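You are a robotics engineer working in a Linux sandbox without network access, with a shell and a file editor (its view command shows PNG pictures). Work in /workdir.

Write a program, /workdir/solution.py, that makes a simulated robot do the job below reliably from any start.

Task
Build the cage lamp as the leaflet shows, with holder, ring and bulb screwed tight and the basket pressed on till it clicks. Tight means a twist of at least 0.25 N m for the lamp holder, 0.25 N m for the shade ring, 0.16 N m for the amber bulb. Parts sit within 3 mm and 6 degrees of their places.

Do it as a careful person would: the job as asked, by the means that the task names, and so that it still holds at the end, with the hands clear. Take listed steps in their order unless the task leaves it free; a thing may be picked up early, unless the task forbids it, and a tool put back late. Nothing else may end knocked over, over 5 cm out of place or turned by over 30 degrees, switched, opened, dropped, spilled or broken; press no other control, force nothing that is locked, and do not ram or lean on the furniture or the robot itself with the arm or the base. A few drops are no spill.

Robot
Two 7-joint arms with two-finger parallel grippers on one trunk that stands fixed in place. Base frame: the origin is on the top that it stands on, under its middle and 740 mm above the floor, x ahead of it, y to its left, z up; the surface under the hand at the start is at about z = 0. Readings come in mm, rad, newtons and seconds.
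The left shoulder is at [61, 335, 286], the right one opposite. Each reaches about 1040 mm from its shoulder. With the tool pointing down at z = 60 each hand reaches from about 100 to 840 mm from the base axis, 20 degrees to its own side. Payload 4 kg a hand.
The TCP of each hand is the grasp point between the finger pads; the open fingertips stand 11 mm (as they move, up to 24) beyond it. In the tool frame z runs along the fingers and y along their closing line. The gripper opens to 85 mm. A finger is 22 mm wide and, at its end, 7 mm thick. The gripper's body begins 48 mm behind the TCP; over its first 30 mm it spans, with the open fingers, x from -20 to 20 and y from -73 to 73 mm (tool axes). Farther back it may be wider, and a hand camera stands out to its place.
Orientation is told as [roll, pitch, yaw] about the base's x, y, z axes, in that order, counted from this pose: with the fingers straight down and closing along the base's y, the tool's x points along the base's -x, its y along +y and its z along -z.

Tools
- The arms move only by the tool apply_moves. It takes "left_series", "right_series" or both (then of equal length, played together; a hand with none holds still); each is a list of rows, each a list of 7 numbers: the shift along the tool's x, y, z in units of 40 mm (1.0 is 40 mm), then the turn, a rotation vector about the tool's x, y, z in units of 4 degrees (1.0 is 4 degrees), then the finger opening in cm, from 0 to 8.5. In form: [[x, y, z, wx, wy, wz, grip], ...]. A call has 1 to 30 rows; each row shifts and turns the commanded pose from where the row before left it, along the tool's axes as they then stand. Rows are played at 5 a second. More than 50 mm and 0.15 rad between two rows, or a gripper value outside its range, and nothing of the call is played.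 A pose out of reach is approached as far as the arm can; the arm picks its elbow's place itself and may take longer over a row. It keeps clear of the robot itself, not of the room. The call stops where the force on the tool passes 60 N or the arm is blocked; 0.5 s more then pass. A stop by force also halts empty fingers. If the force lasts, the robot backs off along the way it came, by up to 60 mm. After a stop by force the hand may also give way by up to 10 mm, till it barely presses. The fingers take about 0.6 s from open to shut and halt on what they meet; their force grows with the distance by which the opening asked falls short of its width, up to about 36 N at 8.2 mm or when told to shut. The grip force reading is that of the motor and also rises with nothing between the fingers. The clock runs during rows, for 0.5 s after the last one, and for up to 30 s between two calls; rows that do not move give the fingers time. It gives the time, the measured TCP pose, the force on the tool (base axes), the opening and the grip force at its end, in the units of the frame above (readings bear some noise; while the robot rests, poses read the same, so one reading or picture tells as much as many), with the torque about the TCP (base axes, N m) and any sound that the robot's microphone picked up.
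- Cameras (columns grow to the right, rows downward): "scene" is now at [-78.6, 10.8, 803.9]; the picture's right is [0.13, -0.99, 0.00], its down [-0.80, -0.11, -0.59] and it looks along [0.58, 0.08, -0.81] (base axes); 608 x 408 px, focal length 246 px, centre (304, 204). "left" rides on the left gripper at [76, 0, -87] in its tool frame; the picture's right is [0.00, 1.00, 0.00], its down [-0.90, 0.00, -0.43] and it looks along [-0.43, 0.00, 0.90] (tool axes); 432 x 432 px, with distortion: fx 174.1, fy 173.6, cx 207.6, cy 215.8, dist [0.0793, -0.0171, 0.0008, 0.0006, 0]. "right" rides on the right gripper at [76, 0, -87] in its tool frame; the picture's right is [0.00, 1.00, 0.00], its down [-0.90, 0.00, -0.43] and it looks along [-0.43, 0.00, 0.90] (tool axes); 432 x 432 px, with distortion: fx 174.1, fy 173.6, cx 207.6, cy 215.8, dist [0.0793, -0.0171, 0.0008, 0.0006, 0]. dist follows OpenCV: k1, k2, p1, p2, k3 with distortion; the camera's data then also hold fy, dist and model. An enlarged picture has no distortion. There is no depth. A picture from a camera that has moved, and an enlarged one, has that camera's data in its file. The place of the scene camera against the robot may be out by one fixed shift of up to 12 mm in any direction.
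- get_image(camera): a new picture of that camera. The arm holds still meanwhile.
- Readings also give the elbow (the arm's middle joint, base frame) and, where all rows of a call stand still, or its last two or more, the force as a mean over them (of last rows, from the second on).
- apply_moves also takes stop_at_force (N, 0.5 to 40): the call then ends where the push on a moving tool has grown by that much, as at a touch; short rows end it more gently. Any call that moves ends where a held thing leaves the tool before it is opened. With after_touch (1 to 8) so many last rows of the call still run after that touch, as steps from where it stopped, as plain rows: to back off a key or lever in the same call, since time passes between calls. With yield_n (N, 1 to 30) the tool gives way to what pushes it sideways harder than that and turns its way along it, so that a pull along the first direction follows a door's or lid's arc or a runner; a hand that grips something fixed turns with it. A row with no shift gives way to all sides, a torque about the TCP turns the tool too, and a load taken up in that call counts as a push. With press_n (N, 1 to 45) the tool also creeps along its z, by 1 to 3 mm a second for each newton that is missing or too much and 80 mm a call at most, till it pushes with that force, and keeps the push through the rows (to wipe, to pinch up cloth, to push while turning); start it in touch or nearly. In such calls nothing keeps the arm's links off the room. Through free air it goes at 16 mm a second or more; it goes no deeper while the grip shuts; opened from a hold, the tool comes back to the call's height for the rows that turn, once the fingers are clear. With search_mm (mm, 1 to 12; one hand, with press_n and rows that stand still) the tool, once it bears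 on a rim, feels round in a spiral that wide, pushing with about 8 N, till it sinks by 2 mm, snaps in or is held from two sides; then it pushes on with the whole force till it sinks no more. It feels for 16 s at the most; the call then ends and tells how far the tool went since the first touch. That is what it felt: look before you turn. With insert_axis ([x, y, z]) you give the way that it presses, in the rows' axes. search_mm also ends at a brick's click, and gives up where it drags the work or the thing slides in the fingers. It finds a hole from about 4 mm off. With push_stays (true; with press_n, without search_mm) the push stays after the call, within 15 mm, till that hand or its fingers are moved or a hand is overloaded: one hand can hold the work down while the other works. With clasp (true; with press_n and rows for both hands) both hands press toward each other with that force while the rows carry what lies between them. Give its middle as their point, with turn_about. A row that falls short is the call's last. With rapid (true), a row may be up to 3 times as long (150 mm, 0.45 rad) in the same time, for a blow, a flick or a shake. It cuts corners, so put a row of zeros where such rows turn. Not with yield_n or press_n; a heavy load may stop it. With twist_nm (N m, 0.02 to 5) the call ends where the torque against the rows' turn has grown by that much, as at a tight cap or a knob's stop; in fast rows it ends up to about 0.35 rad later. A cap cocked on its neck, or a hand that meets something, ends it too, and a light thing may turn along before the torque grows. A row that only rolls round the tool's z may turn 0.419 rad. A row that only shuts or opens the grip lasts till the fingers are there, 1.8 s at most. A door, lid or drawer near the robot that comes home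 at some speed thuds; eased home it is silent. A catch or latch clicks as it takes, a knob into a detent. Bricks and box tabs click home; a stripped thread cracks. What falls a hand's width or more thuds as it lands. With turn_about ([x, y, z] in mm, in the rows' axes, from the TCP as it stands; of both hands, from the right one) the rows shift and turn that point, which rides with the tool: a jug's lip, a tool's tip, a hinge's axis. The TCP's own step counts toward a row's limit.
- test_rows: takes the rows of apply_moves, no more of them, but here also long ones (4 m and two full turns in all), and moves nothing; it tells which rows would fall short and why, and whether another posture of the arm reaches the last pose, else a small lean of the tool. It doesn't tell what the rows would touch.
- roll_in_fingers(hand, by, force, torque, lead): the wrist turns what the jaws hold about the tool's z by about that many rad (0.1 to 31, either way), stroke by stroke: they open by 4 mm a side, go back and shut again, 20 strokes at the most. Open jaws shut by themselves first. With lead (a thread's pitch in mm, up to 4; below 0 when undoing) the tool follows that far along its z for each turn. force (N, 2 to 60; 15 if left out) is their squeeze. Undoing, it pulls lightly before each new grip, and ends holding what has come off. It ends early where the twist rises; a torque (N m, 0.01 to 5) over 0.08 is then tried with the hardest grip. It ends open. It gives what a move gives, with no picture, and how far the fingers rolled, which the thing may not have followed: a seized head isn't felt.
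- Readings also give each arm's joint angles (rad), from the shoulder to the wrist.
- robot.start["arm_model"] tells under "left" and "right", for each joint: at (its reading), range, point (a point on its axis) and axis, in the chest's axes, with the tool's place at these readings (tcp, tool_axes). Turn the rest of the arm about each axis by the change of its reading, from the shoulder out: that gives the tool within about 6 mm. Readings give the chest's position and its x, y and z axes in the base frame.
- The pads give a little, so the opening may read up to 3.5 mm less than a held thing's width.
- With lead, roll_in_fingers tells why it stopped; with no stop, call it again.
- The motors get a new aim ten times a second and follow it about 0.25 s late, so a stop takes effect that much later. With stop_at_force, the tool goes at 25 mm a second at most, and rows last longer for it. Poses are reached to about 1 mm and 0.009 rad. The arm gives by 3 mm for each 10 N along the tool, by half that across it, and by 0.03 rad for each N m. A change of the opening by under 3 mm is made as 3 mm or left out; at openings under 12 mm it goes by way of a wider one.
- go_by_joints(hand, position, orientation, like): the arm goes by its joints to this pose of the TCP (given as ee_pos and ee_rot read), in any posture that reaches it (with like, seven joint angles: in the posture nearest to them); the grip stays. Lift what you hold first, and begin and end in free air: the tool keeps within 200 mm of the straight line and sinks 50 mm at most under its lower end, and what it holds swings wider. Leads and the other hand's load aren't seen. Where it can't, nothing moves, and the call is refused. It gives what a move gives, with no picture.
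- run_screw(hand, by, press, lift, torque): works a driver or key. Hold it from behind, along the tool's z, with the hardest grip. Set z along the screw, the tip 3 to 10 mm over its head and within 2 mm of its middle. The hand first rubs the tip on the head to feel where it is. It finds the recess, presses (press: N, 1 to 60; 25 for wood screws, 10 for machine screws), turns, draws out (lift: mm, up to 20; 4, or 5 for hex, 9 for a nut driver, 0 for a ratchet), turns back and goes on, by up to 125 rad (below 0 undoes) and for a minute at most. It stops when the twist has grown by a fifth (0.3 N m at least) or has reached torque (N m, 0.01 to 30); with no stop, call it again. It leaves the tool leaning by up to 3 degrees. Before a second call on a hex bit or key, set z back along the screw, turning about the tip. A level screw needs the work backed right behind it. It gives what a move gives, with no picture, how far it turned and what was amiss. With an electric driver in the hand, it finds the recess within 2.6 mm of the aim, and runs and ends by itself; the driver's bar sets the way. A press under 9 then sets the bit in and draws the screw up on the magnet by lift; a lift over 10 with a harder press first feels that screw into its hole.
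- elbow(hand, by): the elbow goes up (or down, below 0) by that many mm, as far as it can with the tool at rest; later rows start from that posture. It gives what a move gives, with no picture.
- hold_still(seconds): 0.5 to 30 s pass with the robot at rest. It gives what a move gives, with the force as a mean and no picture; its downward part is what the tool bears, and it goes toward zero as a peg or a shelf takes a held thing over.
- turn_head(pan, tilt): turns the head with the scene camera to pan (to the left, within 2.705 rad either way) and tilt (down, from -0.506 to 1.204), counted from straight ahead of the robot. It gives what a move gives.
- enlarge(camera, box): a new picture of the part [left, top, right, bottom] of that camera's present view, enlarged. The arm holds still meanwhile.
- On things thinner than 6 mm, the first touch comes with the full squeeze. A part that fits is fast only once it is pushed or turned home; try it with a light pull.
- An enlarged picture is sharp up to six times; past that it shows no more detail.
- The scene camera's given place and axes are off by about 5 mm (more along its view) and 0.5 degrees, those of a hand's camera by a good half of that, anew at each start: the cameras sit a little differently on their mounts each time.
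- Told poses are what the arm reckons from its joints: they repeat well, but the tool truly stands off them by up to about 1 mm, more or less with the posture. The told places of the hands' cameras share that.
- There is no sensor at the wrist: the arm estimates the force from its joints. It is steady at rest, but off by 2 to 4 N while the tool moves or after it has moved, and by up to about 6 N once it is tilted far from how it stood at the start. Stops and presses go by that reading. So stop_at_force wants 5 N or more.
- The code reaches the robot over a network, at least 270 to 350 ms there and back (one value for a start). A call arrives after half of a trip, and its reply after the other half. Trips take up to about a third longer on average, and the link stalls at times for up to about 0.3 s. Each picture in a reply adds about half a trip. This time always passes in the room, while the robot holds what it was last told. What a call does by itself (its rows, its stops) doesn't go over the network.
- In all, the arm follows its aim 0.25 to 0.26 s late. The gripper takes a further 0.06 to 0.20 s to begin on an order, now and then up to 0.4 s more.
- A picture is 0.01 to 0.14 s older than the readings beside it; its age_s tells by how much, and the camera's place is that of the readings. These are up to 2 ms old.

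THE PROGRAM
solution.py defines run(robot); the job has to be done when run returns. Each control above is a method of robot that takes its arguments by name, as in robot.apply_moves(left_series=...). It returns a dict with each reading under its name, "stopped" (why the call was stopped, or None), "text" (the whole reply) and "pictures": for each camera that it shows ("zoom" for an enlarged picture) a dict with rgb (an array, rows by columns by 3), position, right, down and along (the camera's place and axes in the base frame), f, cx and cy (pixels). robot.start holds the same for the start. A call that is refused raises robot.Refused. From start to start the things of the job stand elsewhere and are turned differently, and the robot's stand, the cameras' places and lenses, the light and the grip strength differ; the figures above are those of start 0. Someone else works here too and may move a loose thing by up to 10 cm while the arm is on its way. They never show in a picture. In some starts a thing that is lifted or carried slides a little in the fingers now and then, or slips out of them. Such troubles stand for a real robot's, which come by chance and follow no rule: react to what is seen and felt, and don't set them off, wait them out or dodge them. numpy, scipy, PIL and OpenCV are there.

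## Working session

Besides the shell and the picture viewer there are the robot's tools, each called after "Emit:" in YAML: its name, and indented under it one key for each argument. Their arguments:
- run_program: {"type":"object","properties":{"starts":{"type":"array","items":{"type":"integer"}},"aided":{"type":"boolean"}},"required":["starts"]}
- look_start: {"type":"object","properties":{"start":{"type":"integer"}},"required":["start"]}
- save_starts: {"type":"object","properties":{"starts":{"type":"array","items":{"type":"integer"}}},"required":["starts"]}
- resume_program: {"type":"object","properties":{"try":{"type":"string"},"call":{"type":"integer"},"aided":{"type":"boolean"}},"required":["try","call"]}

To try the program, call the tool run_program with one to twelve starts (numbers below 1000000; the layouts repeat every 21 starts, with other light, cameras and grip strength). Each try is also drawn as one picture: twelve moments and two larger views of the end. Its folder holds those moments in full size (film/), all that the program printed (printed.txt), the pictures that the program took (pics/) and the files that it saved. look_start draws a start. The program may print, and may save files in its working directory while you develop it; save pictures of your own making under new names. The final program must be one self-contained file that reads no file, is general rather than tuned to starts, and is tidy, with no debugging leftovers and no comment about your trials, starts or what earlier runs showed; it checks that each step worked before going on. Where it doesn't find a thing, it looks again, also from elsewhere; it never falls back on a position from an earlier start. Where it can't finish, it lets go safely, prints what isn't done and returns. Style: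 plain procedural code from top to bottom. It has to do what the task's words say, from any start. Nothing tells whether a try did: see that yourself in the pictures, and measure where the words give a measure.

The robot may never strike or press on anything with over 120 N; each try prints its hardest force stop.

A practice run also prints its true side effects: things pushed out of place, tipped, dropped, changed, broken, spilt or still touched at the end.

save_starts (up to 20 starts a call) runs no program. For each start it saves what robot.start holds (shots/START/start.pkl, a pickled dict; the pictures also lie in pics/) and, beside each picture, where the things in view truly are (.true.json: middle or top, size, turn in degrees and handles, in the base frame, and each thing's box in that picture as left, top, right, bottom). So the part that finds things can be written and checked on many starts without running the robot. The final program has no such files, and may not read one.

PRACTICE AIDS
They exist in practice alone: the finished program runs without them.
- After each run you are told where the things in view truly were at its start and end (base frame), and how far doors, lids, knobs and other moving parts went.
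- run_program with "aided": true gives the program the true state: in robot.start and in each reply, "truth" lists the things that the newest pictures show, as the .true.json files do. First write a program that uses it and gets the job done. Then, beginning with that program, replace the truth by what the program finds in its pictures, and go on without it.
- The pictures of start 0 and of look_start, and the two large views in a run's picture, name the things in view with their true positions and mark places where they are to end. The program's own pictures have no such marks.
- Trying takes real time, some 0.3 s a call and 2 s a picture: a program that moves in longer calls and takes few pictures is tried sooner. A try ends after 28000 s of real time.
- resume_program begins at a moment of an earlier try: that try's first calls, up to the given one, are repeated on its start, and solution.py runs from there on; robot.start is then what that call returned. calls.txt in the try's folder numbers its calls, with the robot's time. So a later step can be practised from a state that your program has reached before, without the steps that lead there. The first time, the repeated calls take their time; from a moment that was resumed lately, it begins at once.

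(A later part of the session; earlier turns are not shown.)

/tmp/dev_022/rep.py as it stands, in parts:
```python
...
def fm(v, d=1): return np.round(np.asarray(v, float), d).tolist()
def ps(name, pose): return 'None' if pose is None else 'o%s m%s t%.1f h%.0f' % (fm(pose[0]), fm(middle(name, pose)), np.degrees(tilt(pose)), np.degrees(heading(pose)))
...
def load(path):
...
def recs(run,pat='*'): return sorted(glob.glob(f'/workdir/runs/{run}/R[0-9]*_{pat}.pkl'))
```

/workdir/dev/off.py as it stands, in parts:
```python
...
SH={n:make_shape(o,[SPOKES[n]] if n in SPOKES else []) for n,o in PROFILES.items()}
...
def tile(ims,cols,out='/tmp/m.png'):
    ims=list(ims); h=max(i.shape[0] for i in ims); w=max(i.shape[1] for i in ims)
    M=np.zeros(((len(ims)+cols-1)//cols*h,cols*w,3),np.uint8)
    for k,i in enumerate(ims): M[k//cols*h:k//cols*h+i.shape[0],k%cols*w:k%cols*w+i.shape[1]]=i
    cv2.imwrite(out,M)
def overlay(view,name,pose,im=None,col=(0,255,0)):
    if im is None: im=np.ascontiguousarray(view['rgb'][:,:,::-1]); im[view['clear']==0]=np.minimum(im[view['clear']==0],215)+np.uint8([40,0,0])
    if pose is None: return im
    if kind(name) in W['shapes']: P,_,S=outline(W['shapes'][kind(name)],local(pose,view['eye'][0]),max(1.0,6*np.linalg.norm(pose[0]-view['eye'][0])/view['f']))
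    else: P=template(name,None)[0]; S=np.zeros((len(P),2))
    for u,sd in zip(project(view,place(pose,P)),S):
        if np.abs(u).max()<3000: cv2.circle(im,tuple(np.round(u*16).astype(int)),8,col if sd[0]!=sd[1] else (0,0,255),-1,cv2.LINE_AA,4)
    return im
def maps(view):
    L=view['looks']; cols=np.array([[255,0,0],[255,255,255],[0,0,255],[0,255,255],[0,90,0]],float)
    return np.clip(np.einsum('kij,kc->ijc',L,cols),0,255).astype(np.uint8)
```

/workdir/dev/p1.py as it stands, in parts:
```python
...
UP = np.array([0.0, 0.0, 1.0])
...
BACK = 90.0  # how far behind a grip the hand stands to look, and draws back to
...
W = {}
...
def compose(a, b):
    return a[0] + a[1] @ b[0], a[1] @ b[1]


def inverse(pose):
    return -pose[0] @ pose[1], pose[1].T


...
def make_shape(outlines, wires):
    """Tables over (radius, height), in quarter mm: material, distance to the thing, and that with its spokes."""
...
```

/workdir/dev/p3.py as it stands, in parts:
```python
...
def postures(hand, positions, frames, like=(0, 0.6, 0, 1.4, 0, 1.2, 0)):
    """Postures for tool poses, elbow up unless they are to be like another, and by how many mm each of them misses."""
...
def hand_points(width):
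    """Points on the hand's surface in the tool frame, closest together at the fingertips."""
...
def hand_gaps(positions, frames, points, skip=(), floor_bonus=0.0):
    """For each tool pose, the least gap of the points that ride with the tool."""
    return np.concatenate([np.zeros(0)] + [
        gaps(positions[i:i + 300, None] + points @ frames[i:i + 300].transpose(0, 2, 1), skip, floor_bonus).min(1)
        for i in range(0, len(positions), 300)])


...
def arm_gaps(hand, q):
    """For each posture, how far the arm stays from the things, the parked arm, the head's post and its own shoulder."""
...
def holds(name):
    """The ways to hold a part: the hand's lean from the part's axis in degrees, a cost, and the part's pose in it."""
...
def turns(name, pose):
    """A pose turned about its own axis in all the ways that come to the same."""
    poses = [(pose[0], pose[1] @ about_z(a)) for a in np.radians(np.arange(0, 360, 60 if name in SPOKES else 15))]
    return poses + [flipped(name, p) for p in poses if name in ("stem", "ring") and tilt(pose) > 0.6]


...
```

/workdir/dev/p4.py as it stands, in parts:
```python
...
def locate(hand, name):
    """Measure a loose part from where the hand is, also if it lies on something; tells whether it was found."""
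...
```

```bash
cd /workdir && cat dev/rep.py && cat dev/off.py | head -60 && ls runs/025_start136 | head -100 | tr '\n' ' '
```

```text
# offline replay of recorded perception calls
exec(open('/workdir/dev/off.py').read()); exec(open('/workdir/dev/p3.py').read()); exec(open('/workdir/dev/p4.py').read())
def fm(v, d=1): return np.round(np.asarray(v, float), d).tolist()
def ps(name, pose): return 'None' if pose is None else 'o%s m%s t%.1f h%.0f' % (fm(pose[0]), fm(middle(name, pose)), np.degrees(tilt(pose)), np.degrees(heading(pose)))
Q=[]; VIEWS=[]; _LS={}
def call(control,**a):
    c,args,r=Q.pop(0) if len(Q)>1 else Q[0]
    r=dict(r)
    if 'pictures' in r: r['pictures']={k:dict(p,rgb=cv2.imdecode(p['rgb'],1)) for k,p in r['pictures'].items()}
    if 'left_ee_pos' in r: W['now']=r
    return r
_prep=prepare
def prepare(v,*a):
    v=_prep(v,*a); VIEWS.append(v); return v
def load(path):
    R=pickle.load(open(path,'rb')); W.clear(); W.update(R['W']); W['shapes']=dict(SH); o,w=W.pop('lamp shape')
    n0=len(PROFILES['lamp']); key=len(o)
    if key not in _LS:
        for n in STEPS:
            if len(W['shapes']['lamp']['outlines'])>=len(o): break
            keep=dict(W['poses']); add_to_lamp(n); W['poses']=keep
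        _LS[key]=W['shapes']['lamp']
    W['shapes']['lamp']=_LS[key]
    Q[:]=R['calls']; VIEWS.clear(); return R
def T(R,n): return R['truth'].get(NAMES[n])
def C(R,n): return np.array(T(R,n)['centre'],float)
def recs(run,pat='*'): return sorted(glob.glob(f'/workdir/runs/{run}/R[0-9]*_{pat}.pkl'))
import pickle,glob,sys,time,json
exec(open('/workdir/dev/p1.py').read()); exec(open('/workdir/dev/p2.py').read())
def fresh():
    W.clear(); W.update(mount={c:(np.zeros(3),np.eye(3)) for c in HANDS+('scene',)},table={},poses={},shapes=SH)
SH={n:make_shape(o,[SPOKES[n]] if n in SPOKES else []) for n,o in PROFILES.items()}
NAMES={'lamp':'lamp base','stem':'brass stem','cup':'holder cup','holder':'lamp holder','crown':'cage crown','ring':'shade ring','bulb':'amber bulb','basket':'cage basket','leaflet':'cage lamp leaflet','stem board':'lamp stem board','bulb board':'lamp bulb board'}
def tile(ims,cols,out='/tmp/m.png'):
    ims=list(ims); h=max(i.shape[0] for i in ims); w=max(i.shape[1] for i in ims)
    M=np.zeros(((len(ims)+cols-1)//cols*h,cols*w,3),np.uint8)
    for k,i in enumerate(ims): M[k//cols*h:k//cols*h+i.shape[0],k%cols*w:k%cols*w+i.shape[1]]=i
    cv2.imwrite(out,M)
def overlay(view,name,pose,im=None,col=(0,255,0)):
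    if im is None: im=np.ascontiguousarray(view['rgb'][:,:,::-1]); im[view['clear']==0]=np.minimum(im[view['clear']==0],215)+np.uint8([40,0,0])
    if pose is None: return im
    if kind(name) in W['shapes']: P,_,S=outline(W['shapes'][kind(name)],local(pose,view['eye'][0]),max(1.0,6*np.linalg.norm(pose[0]-view['eye'][0])/view['f']))
    else: P=template(name,None)[0]; S=np.zeros((len(P),2))
    for u,sd in zip(project(view,place(pose,P)),S):
        if np.abs(u).max()<3000: cv2.circle(im,tuple(np.round(u*16).astype(int)),8,col if sd[0]!=sd[1] else (0,0,255),-1,cv2.LINE_AA,4)
    return im
def maps(view):
    L=view['looks']; cols=np.array([[255,0,0],[255,255,255],[0,0,255],[0,255,255],[0,90,0]],float)
    return np.clip(np.einsum('kij,kc->ijc',L,cols),0,255).astype(np.uint8)
R001_survey_table.pkl R002_locate_lamp.pkl R003_locate_lamp.pkl R004_locate_lamp.pkl R005_locate_lamp.pkl R006_locate_lamp.pkl R007_locate_lamp.pkl R008_locate_lamp.pkl R009_locate_lamp.pkl R010_locate_lamp.pkl R011_locate_lamp.pkl R012_locate_lamp.pkl R013_locate_lamp.pkl R014_locate.pkl R015_see_in_hand.pkl R016_see_in_hand.pkl R017_see_in_hand.pkl R018_locate_lamp.pkl R019_see_on_lamp.pkl R020_locate.pkl R021_see_in_hand.pkl R022_see_in_hand.pkl R023_see_in_hand.pkl R024_locate_lamp.pkl R025_see_on_lamp.pkl R026_locate.pkl R027_see_in_hand.pkl R028_see_in_hand.pkl R029_see_in_hand.pkl R030_locate_lamp.pkl R031_see_on_lamp.pkl R032_locate_lamp.pkl R033_see_on_lamp.pkl R034_locate.pkl R035_see_in_hand.pkl R036_locate.pkl R037_locate.pkl R038_see_in_hand.pkl R039_see_in_hand.pkl R040_see_in_hand.pkl R041_locate_lamp.pkl R042_see_on_lamp.pkl R043_locate.pkl R044_see_in_hand.pkl R045_locate.pkl R046_locate.pkl R047_see_in_hand.pkl R048_see_in_hand.pkl R049_see_in_hand.pkl R050_locate_lamp.pkl R051_see_on_lamp.pkl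 R052_locate_lamp.pkl R053_see_on_lamp.pkl R054_locate.pkl R055_locate.pkl R056_locate.pkl R057_locate.pkl R058_locate.pkl R059_locate.pkl R060_locate.pkl W0042.pkl W0055.pkl W0066.pkl W0079.pkl W0090.pkl W0102.pkl W0113.pkl W0205.pkl W0216.pkl W0231.pkl W0242.pkl W0255.pkl W0271.pkl W0282.pkl W0356.pkl W0360.pkl W0363.pkl W0366.pkl W0369.pkl W0372.pkl W0375.pkl calls.txt film film.png log.txt pics printed.txt solution.py 
```

```bash
cd /workdir && export OMP_NUM_THREADS=1 OPENBLAS_NUM_THREADS=1 && cat >> dev/rep.py <<'EOF'
def loadW(path):
    d=pickle.load(open(path,'rb')); W.clear(); W.update(d); W['shapes']=dict(SH); W['shapes']['lamp']=make_shape(*W.pop('lamp shape'))
EOF
cat > /tmp/a1.py <<'EOF'
exec(open('/workdir/dev/rep.py').read())
loadW('/workdir/runs/025_start136/W0360.pkl')
for n,p in W['poses'].items(): print(n,ps(n,p))
name='bulb'; ways=holds(name); helds=[w[2] for w in ways]
targets=turns(name,W['poses'][name]); width=45
pairs=[(i,compose(t,inverse(h))) for i,h in enumerate(helds) for t in targets]
pairs=[p for p in pairs if p[1][1][2,2]<0.1]
wi,p,R=(np.array(c) for c in zip(*[(i,*pose) for i,pose in pairs]))
g=hand_gaps(p,R,hand_points(width),[name]); g2=hand_gaps(p,R,hand_points(width+10),[name])
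q,miss=postures('left',np.vstack([p,p-BACK*R[:,:,2],p+60*UP]),np.vstack([R,R,R]))
miss=miss.reshape(3,-1); q=q.reshape(3,-1,7); ag=arm_gaps('left',q.reshape(-1,7)).reshape(3,-1).min(0)
for i in np.argsort(miss.max(0)):
    if g2[i]>-3 and miss[:,i].max()<40: print(ways[wi[i]][:2],fm(p[i]),fm(R[i,:,2],2),'gap %.1f %.1f'%(g[i],g2[i]),fm(miss[:,i]),fm(q[0,i],2),'ag %.0f'%ag[i])
print(W['arm']['left']['range'])
R_=load(recs('025_start136','locate')[-1]); locate(*R_['args']); tile([overlay(v,'bulb',W['poses']['bulb']) for v in VIEWS],2)
EOF
python3 /tmp/a1.py | head -70
```

```text
lamp o[438.5, 37.4, 0.0] m[438.5, 37.4, 87.2] t0.0 h66
leaflet o[288.0, 244.0, 0.0] m[288.0, 244.0, 0.0] t0.0 h49
stem board o[312.8, -175.5, 0.0] m[312.8, -175.5, 0.0] t0.0 h45
1 peg o[450.6, -200.2, 9.0] m[450.6, -200.2, 15.0] t0.0 h0
2 peg o[401.1, -249.7, 9.0] m[401.1, -249.7, 15.0] t0.0 h0
3 peg o[344.6, -306.3, 9.0] m[344.6, -306.3, 15.0] t0.0 h0
bulb board o[711.2, 210.8, 0.0] m[711.2, 210.8, 0.0] t0.0 h51
nest o[844.7, 192.8, 9.0] m[844.7, 192.8, 18.0] t0.0 h0
basket o[667.5, 250.8, 4.5] m[667.5, 250.8, 56.5] t0.0 h0
bulb o[890.6, 251.5, 12.5] m[892.2, 204.7, 28.7] t70.9 h-88
(45, 2.5) [880.3, 174.2, 47.0] [0.59, 0.57, -0.57] gap 0.5 -2.2 [0.0, 0.0, 0.0] [0.54, 1.49, 0.34, 0.41, 0.68, 1.07, 0.09] ag -5
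(45, 2) [880.3, 174.2, 47.0] [0.59, 0.57, -0.57] gap 0.5 -2.2 [0.0, 0.0, 0.0] [0.54, 1.49, 0.34, 0.41, 0.68, 1.07, -3.05] ag -5
[[-3.05433  3.05433]
 [-2.19911  2.19911]
 [-3.05433  3.05433]
 [ 0.03491  2.53073]
 [-3.05433  3.05433]
 [-2.04204  2.04204]
 [-3.05433  3.05433]]
```

View /tmp/m.png

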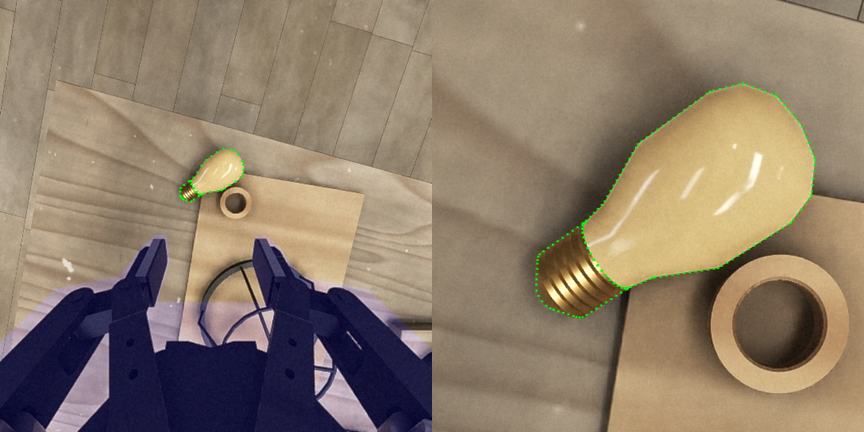

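```bash
cd /workdir && sed -n '/> mount cup/,$p' runs/025_start142/log.txt | cut -c1-260 | grep -v "^> measure\|^> plan_take" | head -120
```

```text
> mount cup call 65
> take cup call 65
= plan_take cup  right [729.4, -120.6, 39.4] z[0.1, 0.18, -0.98] w72 lean30
  66 t159 apply r 1 [492.4, -9.7, 170.3] [0.3, 0.4, -11.6] F [-0.2, 0.0, -0.1] Mz -0.35 w 72.4 0.1  E [294.0, -213.0, 615.0]  
  67 t164 go_by r  [720.0, -136.6, 169.7] [0.1, 12.1, -119.3] F [-0.6, 0.9, -0.2] Mz 0.0 w 72.4 0.0 [0.17, 0.93, -0.12, 0.86, -0.06, 1.21, 0.84] E [393.0, -279.0, 538.0]  
  68 t165 go_by r  [719.4, -136.5, 127.5] [0.1, 12.0, -120.1] F [-1.3, 1.4, 0.8] Mz -0.05 w 72.4 0.1 [0.17, 0.96, -0.12, 0.93, -0.06, 1.11, 0.84] E [400.0, -278.0, 528.0]  
= measure cup False  1.30 o[731.5, -122.3, 9.0] m[731.5, -122.3, 20.5] t0.0 h0
= locate right cup R020_locate True o[731.5, -122.3, 9.0] m[731.5, -122.3, 20.5] t0.0 h0 TRUE cup [731.0, -122.0, 21.0] y-150.0 t0
= plan_take cup  right [731.5, -122.3, 32.9] z[0.0, 0.0, -1.0] w72 lean0
  71 t172 go_by r  [731.5, -123.0, 122.6] [0.2, 0.1, -134.8] F [-1.0, 0.0, 0.7] Mz -0.11 w 72.4 0.1 [0.29, 1.18, -0.02, 0.45, 0.02, 1.52, 0.48] E [433.0, -223.0, 449.0]  
= measure cup False  1.11 o[731.6, -122.1, 9.0] m[731.6, -122.1, 20.5] t0.0 h0
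= locate right cup R021_locate True o[731.6, -122.1, 9.0] m[731.6, -122.1, 20.5] t0.0 h0 TRUE cup [731.0, -122.0, 21.0] y-150.0 t0
= plan_take cup  right [731.6, -122.1, 32.9] z[0.0, 0.0, -1.0] w72 lean0
  74 t177 apply r 1 [731.6, -122.7, 122.8] [0.1, 0.1, -134.8] F [-0.5, -0.6, 1.3] Mz -0.09 w 72.4 0.1  E [433.0, -223.0, 448.0]  
  75 t178 apply r 3 [731.3, -122.2, 78.0] [0.1, 0.1, -134.8] F [-0.2, 0.6, 1.2] Mz 0.04 w 72.4 0.1  E [437.0, -222.0, 439.0]  
  76 t181 apply r 9 [731.2, -122.4, 32.3] [0.1, 0.0, -134.8] F [-0.9, 0.2, 0.3] Mz 0.03 w 72.4 0.1  E [443.0, -220.0, 422.0]  
= see_in_hand right cup R022_see_in_hand was [0.5, -0.0, 23.3] now [0.6, 0.3, 22.1] d0.3 world o[731.9, -122.2, 10.2] m[731.9, -122.2, 21.7] t0.3 h45 TRUE cup [731.0, -122.0, 21.0] y-150.0 t0
  78 t184 apply r 1 [731.2, -122.1, 33.0] [0.1, 0.1, -135.2] F [-0.2, -0.1, 1.6] Mz 0.03 w 50.4 41.4  E [443.0, -220.0, 422.0]  
  79 t186 apply r 8 [731.5, -122.1, 53.1] [0.1, 0.1, -135.2] F [-0.7, -0.2, 0.4] Mz -0.06 w 50.4 42.2  E [440.0, -221.0, 430.0]  
  80 t188 apply r 5 [731.8, -122.3, 92.8] [0.2, 0.2, -135.2] F [0.4, -0.3, 0.3] Mz -0.2 w 32.8 2.9  E [435.0, -223.0, 443.0] stopped in row 5 (right hand): the held thing left the tool; the comma {'stopped in row 5 (right hand)': 'the held thing left the tool;
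!! take the cup slipped out of the fingers
> get_clear call 80
> take cup call 80
= plan_take cup  right [732.6, -122.1, 31.9] z[0.0, 0.0, -1.0] w72 lean0
  81 t190 apply r 1 [731.8, -122.2, 92.5] [0.1, 0.1, -135.2] F [0.9, 0.1, 0.3] Mz -0.14 w 72.4 0.0  E [435.0, -222.0, 443.0]  
  82 t192 go_by r  [732.0, -122.4, 121.7] [0.1, 0.1, -135.2] F [-0.2, -0.6, 1.1] Mz 0.02 w 72.4 0.0 [0.29, 1.18, -0.03, 0.44, 0.02, 1.52, 0.48] E [434.0, -223.0, 447.0]  
= measure cup False  1.21 o[732.5, -121.9, 9.0] m[732.5, -121.9, 20.5] t0.0 h0
= locate right cup R023_locate True o[732.5, -121.9, 9.0] m[732.5, -121.9, 20.5] t0.0 h0 TRUE cup [732.0, -122.0, 21.0] y-151.0 t0
= plan_take cup  right [732.5, -121.9, 32.9] z[0.0, 0.0, -1.0] w72 lean0
  85 t196 apply r 1 [732.3, -122.2, 122.8] [0.1, 0.1, -135.2] F [-1.2, -0.2, 0.9] Mz -0.08 w 72.4 0.0  E [434.0, -223.0, 447.0]  
  86 t198 apply r 3 [732.7, -121.7, 77.8] [0.1, 0.1, -135.2] F [-0.8, -0.3, 0.6] Mz 0.11 w 72.4 0.1  E [437.0, -222.0, 437.0]  
  87 t201 apply r 9 [732.2, -121.8, 32.1] [0.1, 0.1, -135.2] F [-0.3, 0.4, 1.3] Mz 0.02 w 72.4 0.1  E [443.0, -220.0, 420.0]  
= see_in_hand right cup R024_see_in_hand was [0.1, 0.2, 23.1] now [0.6, 0.6, 21.9] d0.3 world o[733.1, -121.8, 10.2] m[733.1, -121.8, 21.7] t0.3 h45 TRUE cup [732.0, -122.0, 21.0] y-151.0 t0
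  89 t203 apply r 1 [732.6, -121.8, 32.6] [0.1, 0.2, -135.2] F [0.0, 0.3, 1.3] Mz 0.05 w 50.4 41.7  E [443.0, -220.0, 420.0]  
  90 t206 apply r 8 [732.2, -121.7, 53.1] [0.1, 0.2, -135.2] F [0.2, 0.1, 0.2] Mz -0.21 w 50.4 41.6  E [440.0, -221.0, 429.0]  
  91 t208 apply r 5 [732.3, -121.8, 92.8] [-0.2, -0.1, -135.2] F [-0.1, -0.6, 1.0] Mz -0.09 w 25.9 2.9  E [437.0, -222.0, 438.0] stopped in row 5 (right hand): the held thing left the tool; the comma {'stopped in row 5 (right hand)': 'the held thing left the t
!! take the cup slipped out of the fingers
> get_clear call 91
> take cup call 91
= plan_take cup  right [733.0, -121.8, 31.9] z[0.0, 0.0, -1.0] w72 lean0
  92 t210 apply r 1 [732.3, -121.7, 92.7] [-0.2, -0.1, -135.2] F [-0.2, -0.6, 1.2] Mz -0.08 w 72.0 0.1  E [437.0, -222.0, 438.0]  
  93 t211 go_by r  [733.1, -121.9, 121.1] [-0.2, -0.1, -135.2] F [0.1, -1.0, 0.7] Mz 0.09 w 72.0 0.0 [0.29, 1.2, -0.03, 0.4, 0.02, 1.54, 0.48] E [436.0, -222.0, 440.0]  
= measure cup False  1.01 o[739.2, -133.4, 9.0] m[739.2, -133.4, 20.5] t0.0 h0
= locate right cup R025_locate True o[739.2, -133.4, 9.0] m[739.2, -133.4, 20.5] t0.0 h0 TRUE cup [739.0, -133.0, 21.0] y-152.0 t0
= plan_take cup  right [739.2, -133.4, 32.9] z[0.0, 0.0, -1.0] w72 lean0
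  96 t216 apply r 1 [739.7, -133.4, 123.2] [-0.2, -0.1, -135.2] F [-0.2, 0.0, 1.1] Mz -0.05 w 72.0 0.1  E [441.0, -229.0, 433.0]  
  97 t218 apply r 3 [739.6, -133.3, 78.2] [-0.2, -0.1, -135.2] F [0.3, 0.2, 1.7] Mz 0.1 w 72.0 0.0  E [443.0, -228.0, 427.0]  
  98 t221 apply r 9 [738.9, -133.3, 32.4] [-0.2, -0.1, -135.2] F [-0.1, 0.5, 2.3] Mz 0.21 w 72.0 0.1  E [448.0, -227.0, 412.0]  
= see_in_hand right cup R026_see_in_hand was [0.2, 0.4, 23.4] now [0.7, 0.5, 22.3] d0.2 world o[739.6, -133.1, 10.1] m[739.6, -133.1, 21.6] t0.2 h45 TRUE cup [739.0, -133.0, 21.0] y-152.0 t0
  100 t223 apply r 1 [738.9, -133.3, 32.5] [-0.1, -0.1, -135.2] F [-0.4, 0.5, 2.7] Mz 0.19 w 50.4 41.4  E [448.0, -227.0, 412.0]  
  101 t225 apply r 8 [739.0, -133.6, 53.3] [-0.2, -0.1, -135.2] F [0.5, -0.4, 0.6] Mz -0.26 w 50.4 41.3  E [446.0, -228.0, 420.0]  
  102 t227 apply r 5 [739.1, -133.7, 93.1] [-0.2, -0.1, -135.2] F [0.0, -0.3, -0.5] Mz -0.1 w 50.4 41.4  E [442.0, -229.0, 431.0]  
= see_in_hand right cup R027_see_in_hand was [0.7, 0.5, 22.3] now [1.0, 0.5, 22.4] d0.1 world o[740.1, -133.3, 70.7] m[740.2, -133.3, 82.2] t0.4 h45 TRUE cup [740.0, -134.0, 81.0] y-152.0 t0
> put_on right call 103
  104 t230 go_by r  [738.7, -133.7, 151.8] [-0.2, -0.1, -135.2] F [-0.1, 0.2, -1.6] Mz -0.02 w 50.4 41.2 [0.28, 1.22, -0.03, 0.26, 0.02, 1.67, 0.5] E [441.0, -228.0, 432.0]  
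  105 t234 go_by r  [490.9, -11.0, 152.8] [0.0, 0.4, -71.9] F [0.5, 0.9, 0.1] Mz -0.04 w 50.0 40.6 [0.51, 0.68, -0.22, 1.4, 0.15, 1.07, 1.14] E [294.0, -206.0, 613.0]  
= see_in_hand right cup R028_see_in_hand was [1.0, 0.5, 22.4] now [0.2, 0.3, 29.6] d0.2 world o[491.1, -10.5, 123.2] m[491.1, -10.6, 134.7] t0.3 h108 TRUE cup [491.0, -11.0, 133.0] y-87.0 t0
= locate_lamp right R029_locate_lamp o[491.3, -9.4, -0.0] m[491.3, -9.4, 55.0] t0.0 h34 TRUE lamp [491.0, -9.0, 45.0] y34.0 t0
  108 t236 apply r 1 [491.2, -9.6, 160.2] [0.0, 0.4, -71.4] F [-0.2, 0.8, -0.5] Mz -0.25 w 50.0 40.7  E [292.0, -207.0, 615.0]  
  109 t238 apply r 5 [491.4, -10.0, 124.2] [-0.1, 0.4, -71.4] F [-0.3, -1.3, -0.1] Mz 0.09 w 50.0 41.0  E [305.0, -200.0, 602.0]  
  110 t240 apply r 5 [491.8, -9.4, 108.7] [-0.1, 0.4, -71.4] F [-0.7, -0.1, 2.1] Mz 0.17 w 50.0 41.0  E [311.0, -196.0, 596.0] stopped in row 5 (right hand): the force on the tool changed by as muc {'stopped in row 5 (right hand)': "the force on the tool chang
= put_on 72.0 underside 79.1
  111 t241 apply r 1 [490.7, -9.2, 108.7] [0.0, 0.4, -71.4] F [-0.6, -1.3, 1.4] Mz 0.14 w 72.4 0.1  E [310.0, -196.0, 597.0]  
  112 t244 apply r 7 [490.7, -9.3, 199.4] [0.1, 0.1, -71.4] F [-0.3, 0.0, 0.1] Mz -0.2 w 72.4 0.1  E [281.0, -214.0, 625.0]  
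= locate_lamp right  o[491.3, -9.4, -0.0] m[491.3, -9.4, 55.0] t0.0 h32 TRUE lamp [491.0, -9.0, 45.0] y34.0 t0
= see_on_lamp right cup 78 R030_see_on_lamp True 0.66 o[491.0, -9.3, 78.8] m[491.0, -9.3, 90.3] t0.2 h32 TRUE cup [491.0, -9.0, 90.0] y-87.0 t0 TRUE lamp [491.0, -9.0, 45.0] y34.0 t0
> mount holder call 114
> take holder call 114
= plan_take holder  None
  115 t247 apply r 1 [490.6, -9.6, 199.0] [0.0, 0.0, -71.4] F [-0.3, -0.4, 0.4] Mz -0.23 w 60.5 0.0  E [281.0, -214.0, 624.0]  
  116 t251 go_by r  [851.0, -166.5, 182.3] [14.5, 14.1, -133.2] F [0.1, 0.2, -0.2] Mz 0.09 w 60.5 0.0 [0.24, 1.19, 0.03, 0.27, 0.05, 1.33, 0.55] E [442.0, -244.0, 440.0]  
= measure holder False  0.80 o[897.8, -141.6, 17.8] m[921.2, -156.1, 27.3] t71.0 h-32
= locate right holder R031_locate True o[897.8, -141.6, 17.8] m[921.2, -156.1, 27.3] t71.0 h-32 TRUE holder [921.0, -156.0, 27.0] y58.0 t71
= plan_take holder  right [928.5, -164.1, 42.5] z[0.6, -0.08, -0.8] w60 lean105
  119 t260 go_by r  [874.7, -157.0, 113.7] [17.2, -33.3, -36.5] F [0.6, 0.8, -0.1] Mz 0.04 w 60.5 0.0 [0.33, 1.08, 0.08, 0.9, 0.34, 0.6, 2.06] E [412.0, -215.0, 485.0]  
= measure holder False  0.41 o[890.5, -163.7, 44.2] m[917.6, -157.0, 35.6] t107.0 h-166
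= measure holder False  0.22 o[851.2, -228.1, 44.2] m[871.1, -247.7, 35.6] t107.0 h136
= measure holder True  0.40 o[877.3, -165.0, 50.5] m[902.4, -151.7, 43.6] t103.6 h-152
= measure holder True  0.30 o[814.7, -215.6, 44.2] m[815.5, -243.5, 35.6] t107.0 h92
= locate right holder R032_locate False o[897.8, -141.6, 17.8] m[921.2, -156.1, 27.3] t71.0 h-32 TRUE holder [921.0, -156.0, 27.0] y58.0 t71
> seek holder call 124
  125 t274 go_by r  [299.8, -519.6, 389.7] [-0.3, 0.2, 179.9] F [-0.3, -0.1, 1.2] Mz 0.0 w 60.5 0.1 [-0.31, -0.03, 0.35, 1.62, 0.0, 1.55, 0.66] E [48.0, -332.0, 706.0]  
= plan_take holder  None
  136 t286 go_by r  [205.8, -59.7, 196.1] [0.2, 0.1, -134.7] F [1.0, 0.5, 1.3] Mz 0.09 w 60.5 0.1 [0.67, 0.18, -0.46, 2.09, 0.1, 0.9, -0.4] E [119.0, -291.0, 701.0]  
= measure holder False  0.48 o[210.2, -14.6, 35.2] m[226.7, -37.1, 26.6] t107.0 h126
= measure holder False  0.54 o[151.2, -46.4, 36.2] m[166.3, -71.2, 33.6] t95.1 h121
= measure holder True  0.46 o[210.2, -41.6, 146.0] m[196.2, -58.8, 127.1] t130.5 h51
= measure holder True  0.58 o[191.7, -48.2, 77.3] m[170.6, -63.0, 90.9] t62.3 h-145
= locate right holder R033_locate False o[207.8, -76.9, 39.7] m[215.0, -50.0, 31.1] t107.0 h-105 TRUE holder [921.0, -156.0, 27.0] y58.0 t71
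> seek holder call 141
  142 t300 go_by r  [299.7, -520.1, 390.5] [-0.1, 0.2, -180.0] F [0.9, -0.7, 1.6] Mz -0.05 w 60.5 0.1 [-0.33, -0.03, 0.34, 1.62, 0.01, 1.55, 0.67] E [48.0, -332.0, 706.0]  
= plan_take holder  None
  153 t309 apply l 1 [300.2, 519.7, 389.9] [0.1, 0.0, -179.8] F [1.3, -0.8, 0.9] Mz -0.05 w 60.5 0.0  E [49.0, 331.0, 706.0]  
~ moved cage lamp leaflet [279.0, -225.0, 133.0] 129.0 -> [266.0, -231.0, 133.0] 133.0 t 0
  154 t313 go_by l  [138.8, -36.3, 157.9] [40.2, -0.2, 150.0] F [3.0, 1.0, 0.7] Mz -0.24 w 60.5 0.5 [0.32, 0.42, -0.63, 2.38, -1.24, 0.44, 0.8] E [221.0, 283.0, 672.0]  
= measure holder False  0.50 o[145.1, -107.9, 29.6] m[131.1, -82.6, 33.7] t82.0 h119
= measure holder False  0.41 o[225.2, -66.3, 44.2] m[205.5, -46.6, 35.6] t107.0 h-45
= measure holder True  0.53 o[141.1, -82.4, 137.5] m[161.9, -69.0, 122.0] t122.0 h-147
= measure holder True  0.39 o[212.6, -43.2, 139.2] m[192.1, -57.5, 154.2] t58.9 h-145
= locate left holder R034_locate False o[77.2, -115.5, 22.3] m[96.7, -135.0, 31.8] t71.0 h-45 TRUE holder [921.0, -156.0, 27.0] y58.0 t71
> seek holder call 159
  160 t328 go_by l  [299.8, 520.0, 390.3] [0.0, -0.1, -179.7] F [1.0, 0.2, 0.0] Mz -0.02 w 60.5 0.0 [-0.47, -0.03, 0.2, 1.62, 0.01, 1.55, 0.66] E [49.0, 331.0, 706.0]  
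= plan_take holder  right [40.0, 317.3, 45.9] z[-0.33, 0.62, -0.71] w60 lean105
  171 t341 go_by r  [405.4, -614.8, 704.9] [22.4, 25.9, -178.6] F [0.1, -0.8, 0.6] Mz -0.01 w 60.5 0.0 [-0.58, 0.29, 0.32, 0.23, -0.19, 2.04, 0.66] E [159.0, -402.0, 689.0]  
~ moved amber bulb [435.0, 267.0, 32.0] -71.0 -> [431.0, 265.0, 32.0] -161.0 t 90
~ moved cage basket [239.0, 263.0, 61.0] -37.0 -> [161.0, 240.0, 59.0] -64.0 t 5
  172 t351 go_by r  [79.3, 260.2, 110.9] [31.5, -32.1, 66.0] F [8.6, -5.7, 6.0] Mz -0.64 w 61.9 6.5 [0.74, 0.9, -0.86, 1.96, -0.84, -0.13, -2.13] E [306.0, -116.0, 552.0]  
= measure holder False  0.46 o[54.2, 265.6, 44.4] m[47.2, 292.0, 34.3] t110.3 h-75
= measure holder False  0.28 o[-77.4, 400.6, 6.6] m[-81.7, 403.4, 35.2] t10.3 h147
= locate right holder R035_locate False o[24.5, 281.7, 22.3] m[31.7, 308.3, 31.8] t71.0 h75 TRUE holder [921.0, -156.0, 27.0] y58.0 t71
```

View /workdir/runs/025_start142/film.png

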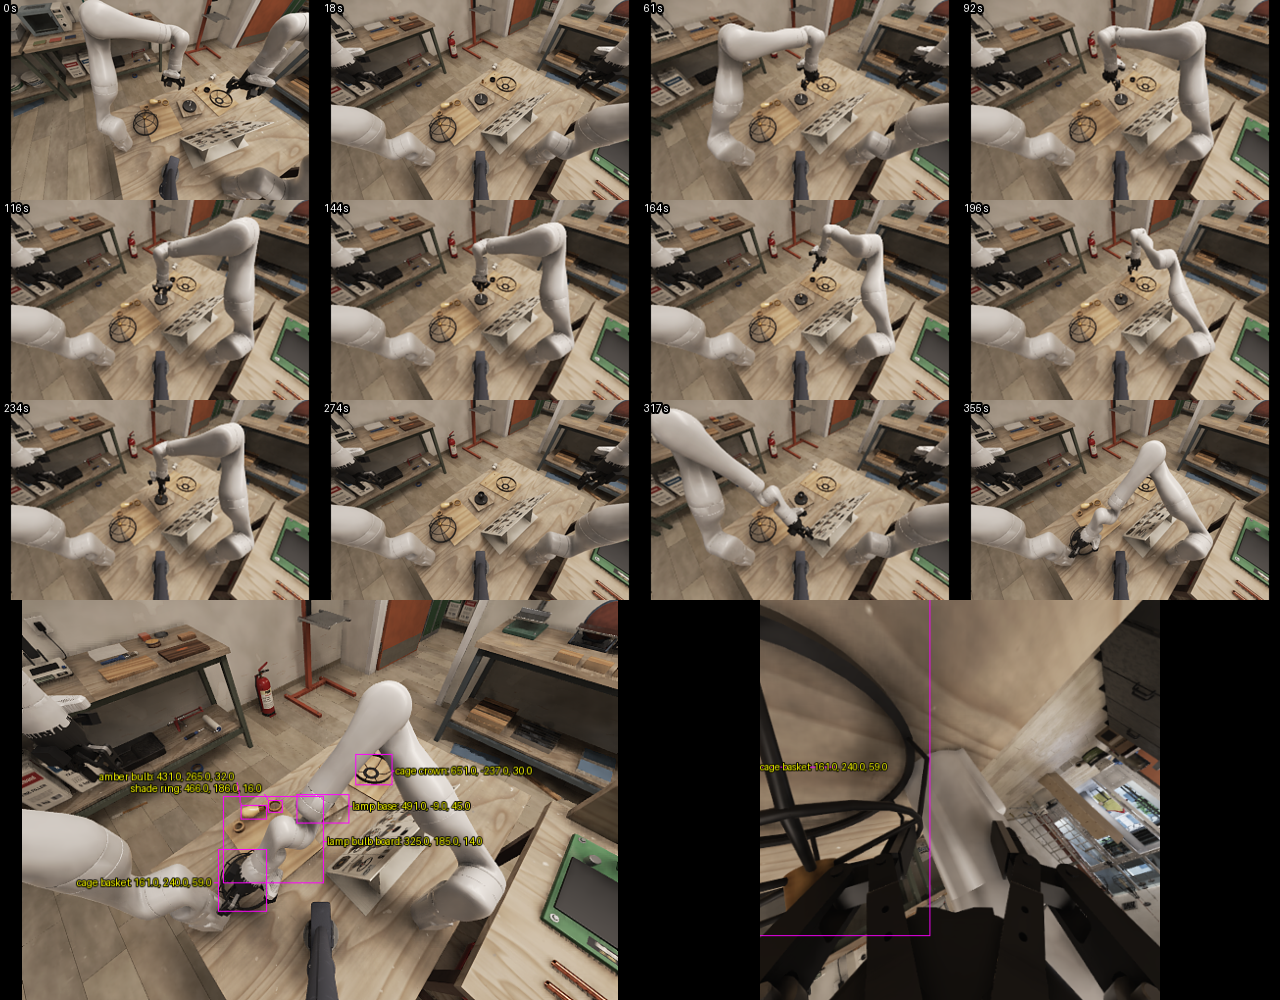

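```bash
cd /workdir && export OMP_NUM_THREADS=1 OPENBLAS_NUM_THREADS=1 && sed -n '/> mount holder/,$p' runs/025_start146/log.txt | cut -c1-220 | grep -v "^> measure\|^> plan_take" | head -32; grep -A13 "= survey" runs/025_start146/log.txt | grep holder; cat > /tmp/a2.py <<'EOF'
exec(open('/workdir/dev/rep.py').read())
ims=[]
for f in ['025_start142/R031_locate','025_start142/R032_locate']+[p[14:-4] for p in recs('025_start146','locate')[-3:-2]]:
    R=load('/workdir/runs/'+f+'.pkl'); ok=locate(*R['args']); print(f,ok,len(VIEWS))
    ims+=[overlay(VIEWS[0],'holder',None),overlay(VIEWS[1],'holder',W['poses']['holder']),maps(VIEWS[1])]
tile(ims,3)
EOF
python3 /tmp/a2.py
```

```text
> mount holder call 98
> take holder call 98
= plan_take holder  right [236.3, -358.0, 33.4] z[-0.75, -0.49, -0.45] w60 lean45
  99 t232 apply r 1 [395.5, 34.3, 191.6] [-0.1, 0.0, 149.1] F [0.2, -0.7, 1.7] Mz -0.08 w 60.3 0.0  E [238.0, -198.0, 644.0]  
  100 t236 go_by r  [303.2, -314.3, 231.3] [21.5, 61.5, 57.1] F [-1.3, -2.5, 3.1] Mz 0.04 w 60.3 0.2 [0.36, 0.74, 0.04, 1.63, 0.22, 1.86, -2.75] E [329.0, -235.0, 595.0]  
  101 t238 go_by r  [303.8, -313.7, 73.2] [29.1, 59.5, 66.2] F [-1.6, -3.1, 2.8] Mz 0.05 w 60.3 0.1 [0.32, 1.06, -0.03, 1.63, 0.23, 1.56, -2.78] E [409.0, -219.0, 492.0]  
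= measure holder False  1.01 o[223.8, -354.2, 36.5] m[212.3, -379.5, 27.6] t107.7 h66
= locate right holder R028_locate True o[223.8, -354.2, 36.5] m[212.3, -379.5, 27.6] t107.7 h66 TRUE holder [212.0, -380.0, 26.0] y-43.0 t108
= plan_take holder  right [199.1, -403.6, 27.3] z[0.53, 0.73, -0.44] w50 lean45
  104 t244 apply r 1 [303.9, -313.9, 73.4] [29.2, 59.3, 66.2] F [-1.7, -3.3, 3.1] Mz 0.01 w 50.3 0.0  E [409.0, -220.0, 493.0]  
  105 t245 go_by r  [304.1, -313.4, 163.8] [24.9, 60.3, 61.2] F [-2.1, -3.8, 2.1] Mz -0.2 w 50.3 0.0 [0.33, 0.87, -0.01, 1.65, 0.22, 1.72, -2.77] E [366.0, -232.0, 558.0]  
  106 t251 go_by r  [151.2, -469.1, 163.7] [40.6, 55.2, -79.5] F [3.1, 5.3, 1.7] Mz -0.39 w 50.3 0.1 [-1.49, 0.76, 0.39, 2.13, -0.48, 1.5, -2.61] E [77.0, -620.0, 590.0]  
  107 t253 go_by r  [151.9, -468.9, 66.1] [29.9, 60.0, -92.4] F [1.5, 3.3, 2.7] Mz -0.1 w 50.3 0.0 [-1.5, 1.03, 0.36, 2.1, -0.6, 1.32, -2.61] E [79.0, -691.0, 502.0]  
= measure holder False  0.74 o[203.4, -402.6, 15.9] m[214.6, -376.9, 23.7] t74.5 h66
= locate right holder R029_locate True o[203.4, -402.6, 15.9] m[214.6, -376.9, 23.7] t74.5 h66 TRUE holder [212.0, -380.0, 26.0] y-43.0 t108
= plan_take holder  right [223.5, -352.9, 36.7] z[-0.16, -0.7, -0.7] w60 lean30
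  110 t258 apply r 1 [151.7, -468.9, 66.4] [29.7, 59.8, -92.6] F [1.5, 3.3, 2.5] Mz -0.08 w 60.3 0.0  E [79.0, -690.0, 503.0]  
  111 t261 go_by r  [151.5, -468.3, 189.7] [42.8, 53.2, -76.9] F [1.3, 3.2, 1.1] Mz -0.29 w 60.3 0.1 [-1.47, 0.68, 0.42, 2.13, -0.46, 1.56, -2.59] E [81.0, -597.0, 611.0]  
  112 t268 go_by r  [238.2, -289.7, 189.5] [27.3, -38.5, -142.9] F [-0.3, -3.8, 0.4] Mz 0.13 w 60.3 0.0 [0.67, 0.44, -0.22, 2.14, 0.41, 1.36, -0.34] E [203.0, -224.0, 667.0]  
  113 t270 go_by r  [238.2, -290.3, 99.0] [20.0, -42.2, -131.4] F [-1.1, -0.8, 2.3] Mz 0.24 w 60.3 0.1 [0.69, 0.68, -0.2, 2.2, 0.5, 1.1, -0.34] E [266.0, -166.0, 614.0]  
= measure holder False  0.88 o[214.6, -353.1, 35.2] m[211.6, -380.8, 26.6] t107.0 h84
= locate right holder R030_locate True o[214.6, -353.1, 35.2] m[211.6, -380.8, 26.6] t107.0 h84 TRUE holder [212.0, -380.0, 26.0] y-43.0 t108
= plan_take holder  right [205.1, -412.1, 28.9] z[0.28, 0.85, -0.45] w60 lean45
  116 t276 go_by r  [237.8, -290.5, 189.2] [27.4, -38.3, -142.9] F [-1.1, -1.9, 1.7] Mz 0.11 w 60.3 0.2 [0.69, 0.44, -0.19, 2.14, 0.4, 1.35, -0.34] E [199.0, -222.0, 668.0]  
  117 t283 go_by r  [180.1, -489.4, 189.4] [39.6, 54.6, -62.6] F [3.8, 2.8, 1.1] Mz 0.18 w 60.3 0.0 [-1.27, 0.73, 0.33, 1.94, -0.43, 1.65, -2.71] E [138.0, -600.0, 599.0]  
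  118 t285 go_by r  [180.4, -488.8, 69.3] [29.4, 59.6, -74.9] F [1.0, 2.7, 2.8] Mz -0.17 w 60.3 0.0 [-1.27, 1.02, 0.32, 1.92, -0.52, 1.43, -2.72] E [160.0, -676.0, 503.0]  
= measure holder False  0.62 o[199.7, -406.8, 17.8] m[210.8, -381.6, 27.3] t71.0 h66
= measure holder False  0.31 o[118.2, -307.6, 44.2] m[97.9, -288.6, 35.6] t107.0 h-43
= measure holder True  0.65 o[200.8, -403.3, 17.8] m[212.7, -378.4, 27.3] t71.0 h65
= locate right holder R031_locate False o[214.6, -353.1, 35.2] m[211.6, -380.8, 26.6] t107.0 h84 TRUE holder [212.0, -380.0, 26.0] y-43.0 t108
> seek holder call 122
  123 t303 go_by r  [299.6, -519.9, 390.4] [-0.1, 0.0, -180.0] F [0.7, -1.1, 0.8] Mz -0.19 w 60.3 0.1 [-0.52, -0.02, 0.16, 1.62, 0.0, 1.55, 0.67] E [49.0, -330.0, 706.0]  
    holder o[192.0, -398.0, 39.7] m[211.7, -378.3, 31.1] t107.0 h-135 TRUE holder [212.0, -380.0, 26.0] y-43.0 t108
025_start142/R031_locate True 2
025_start142/R032_locate False 5
025_start146/R030_locate True 2
```

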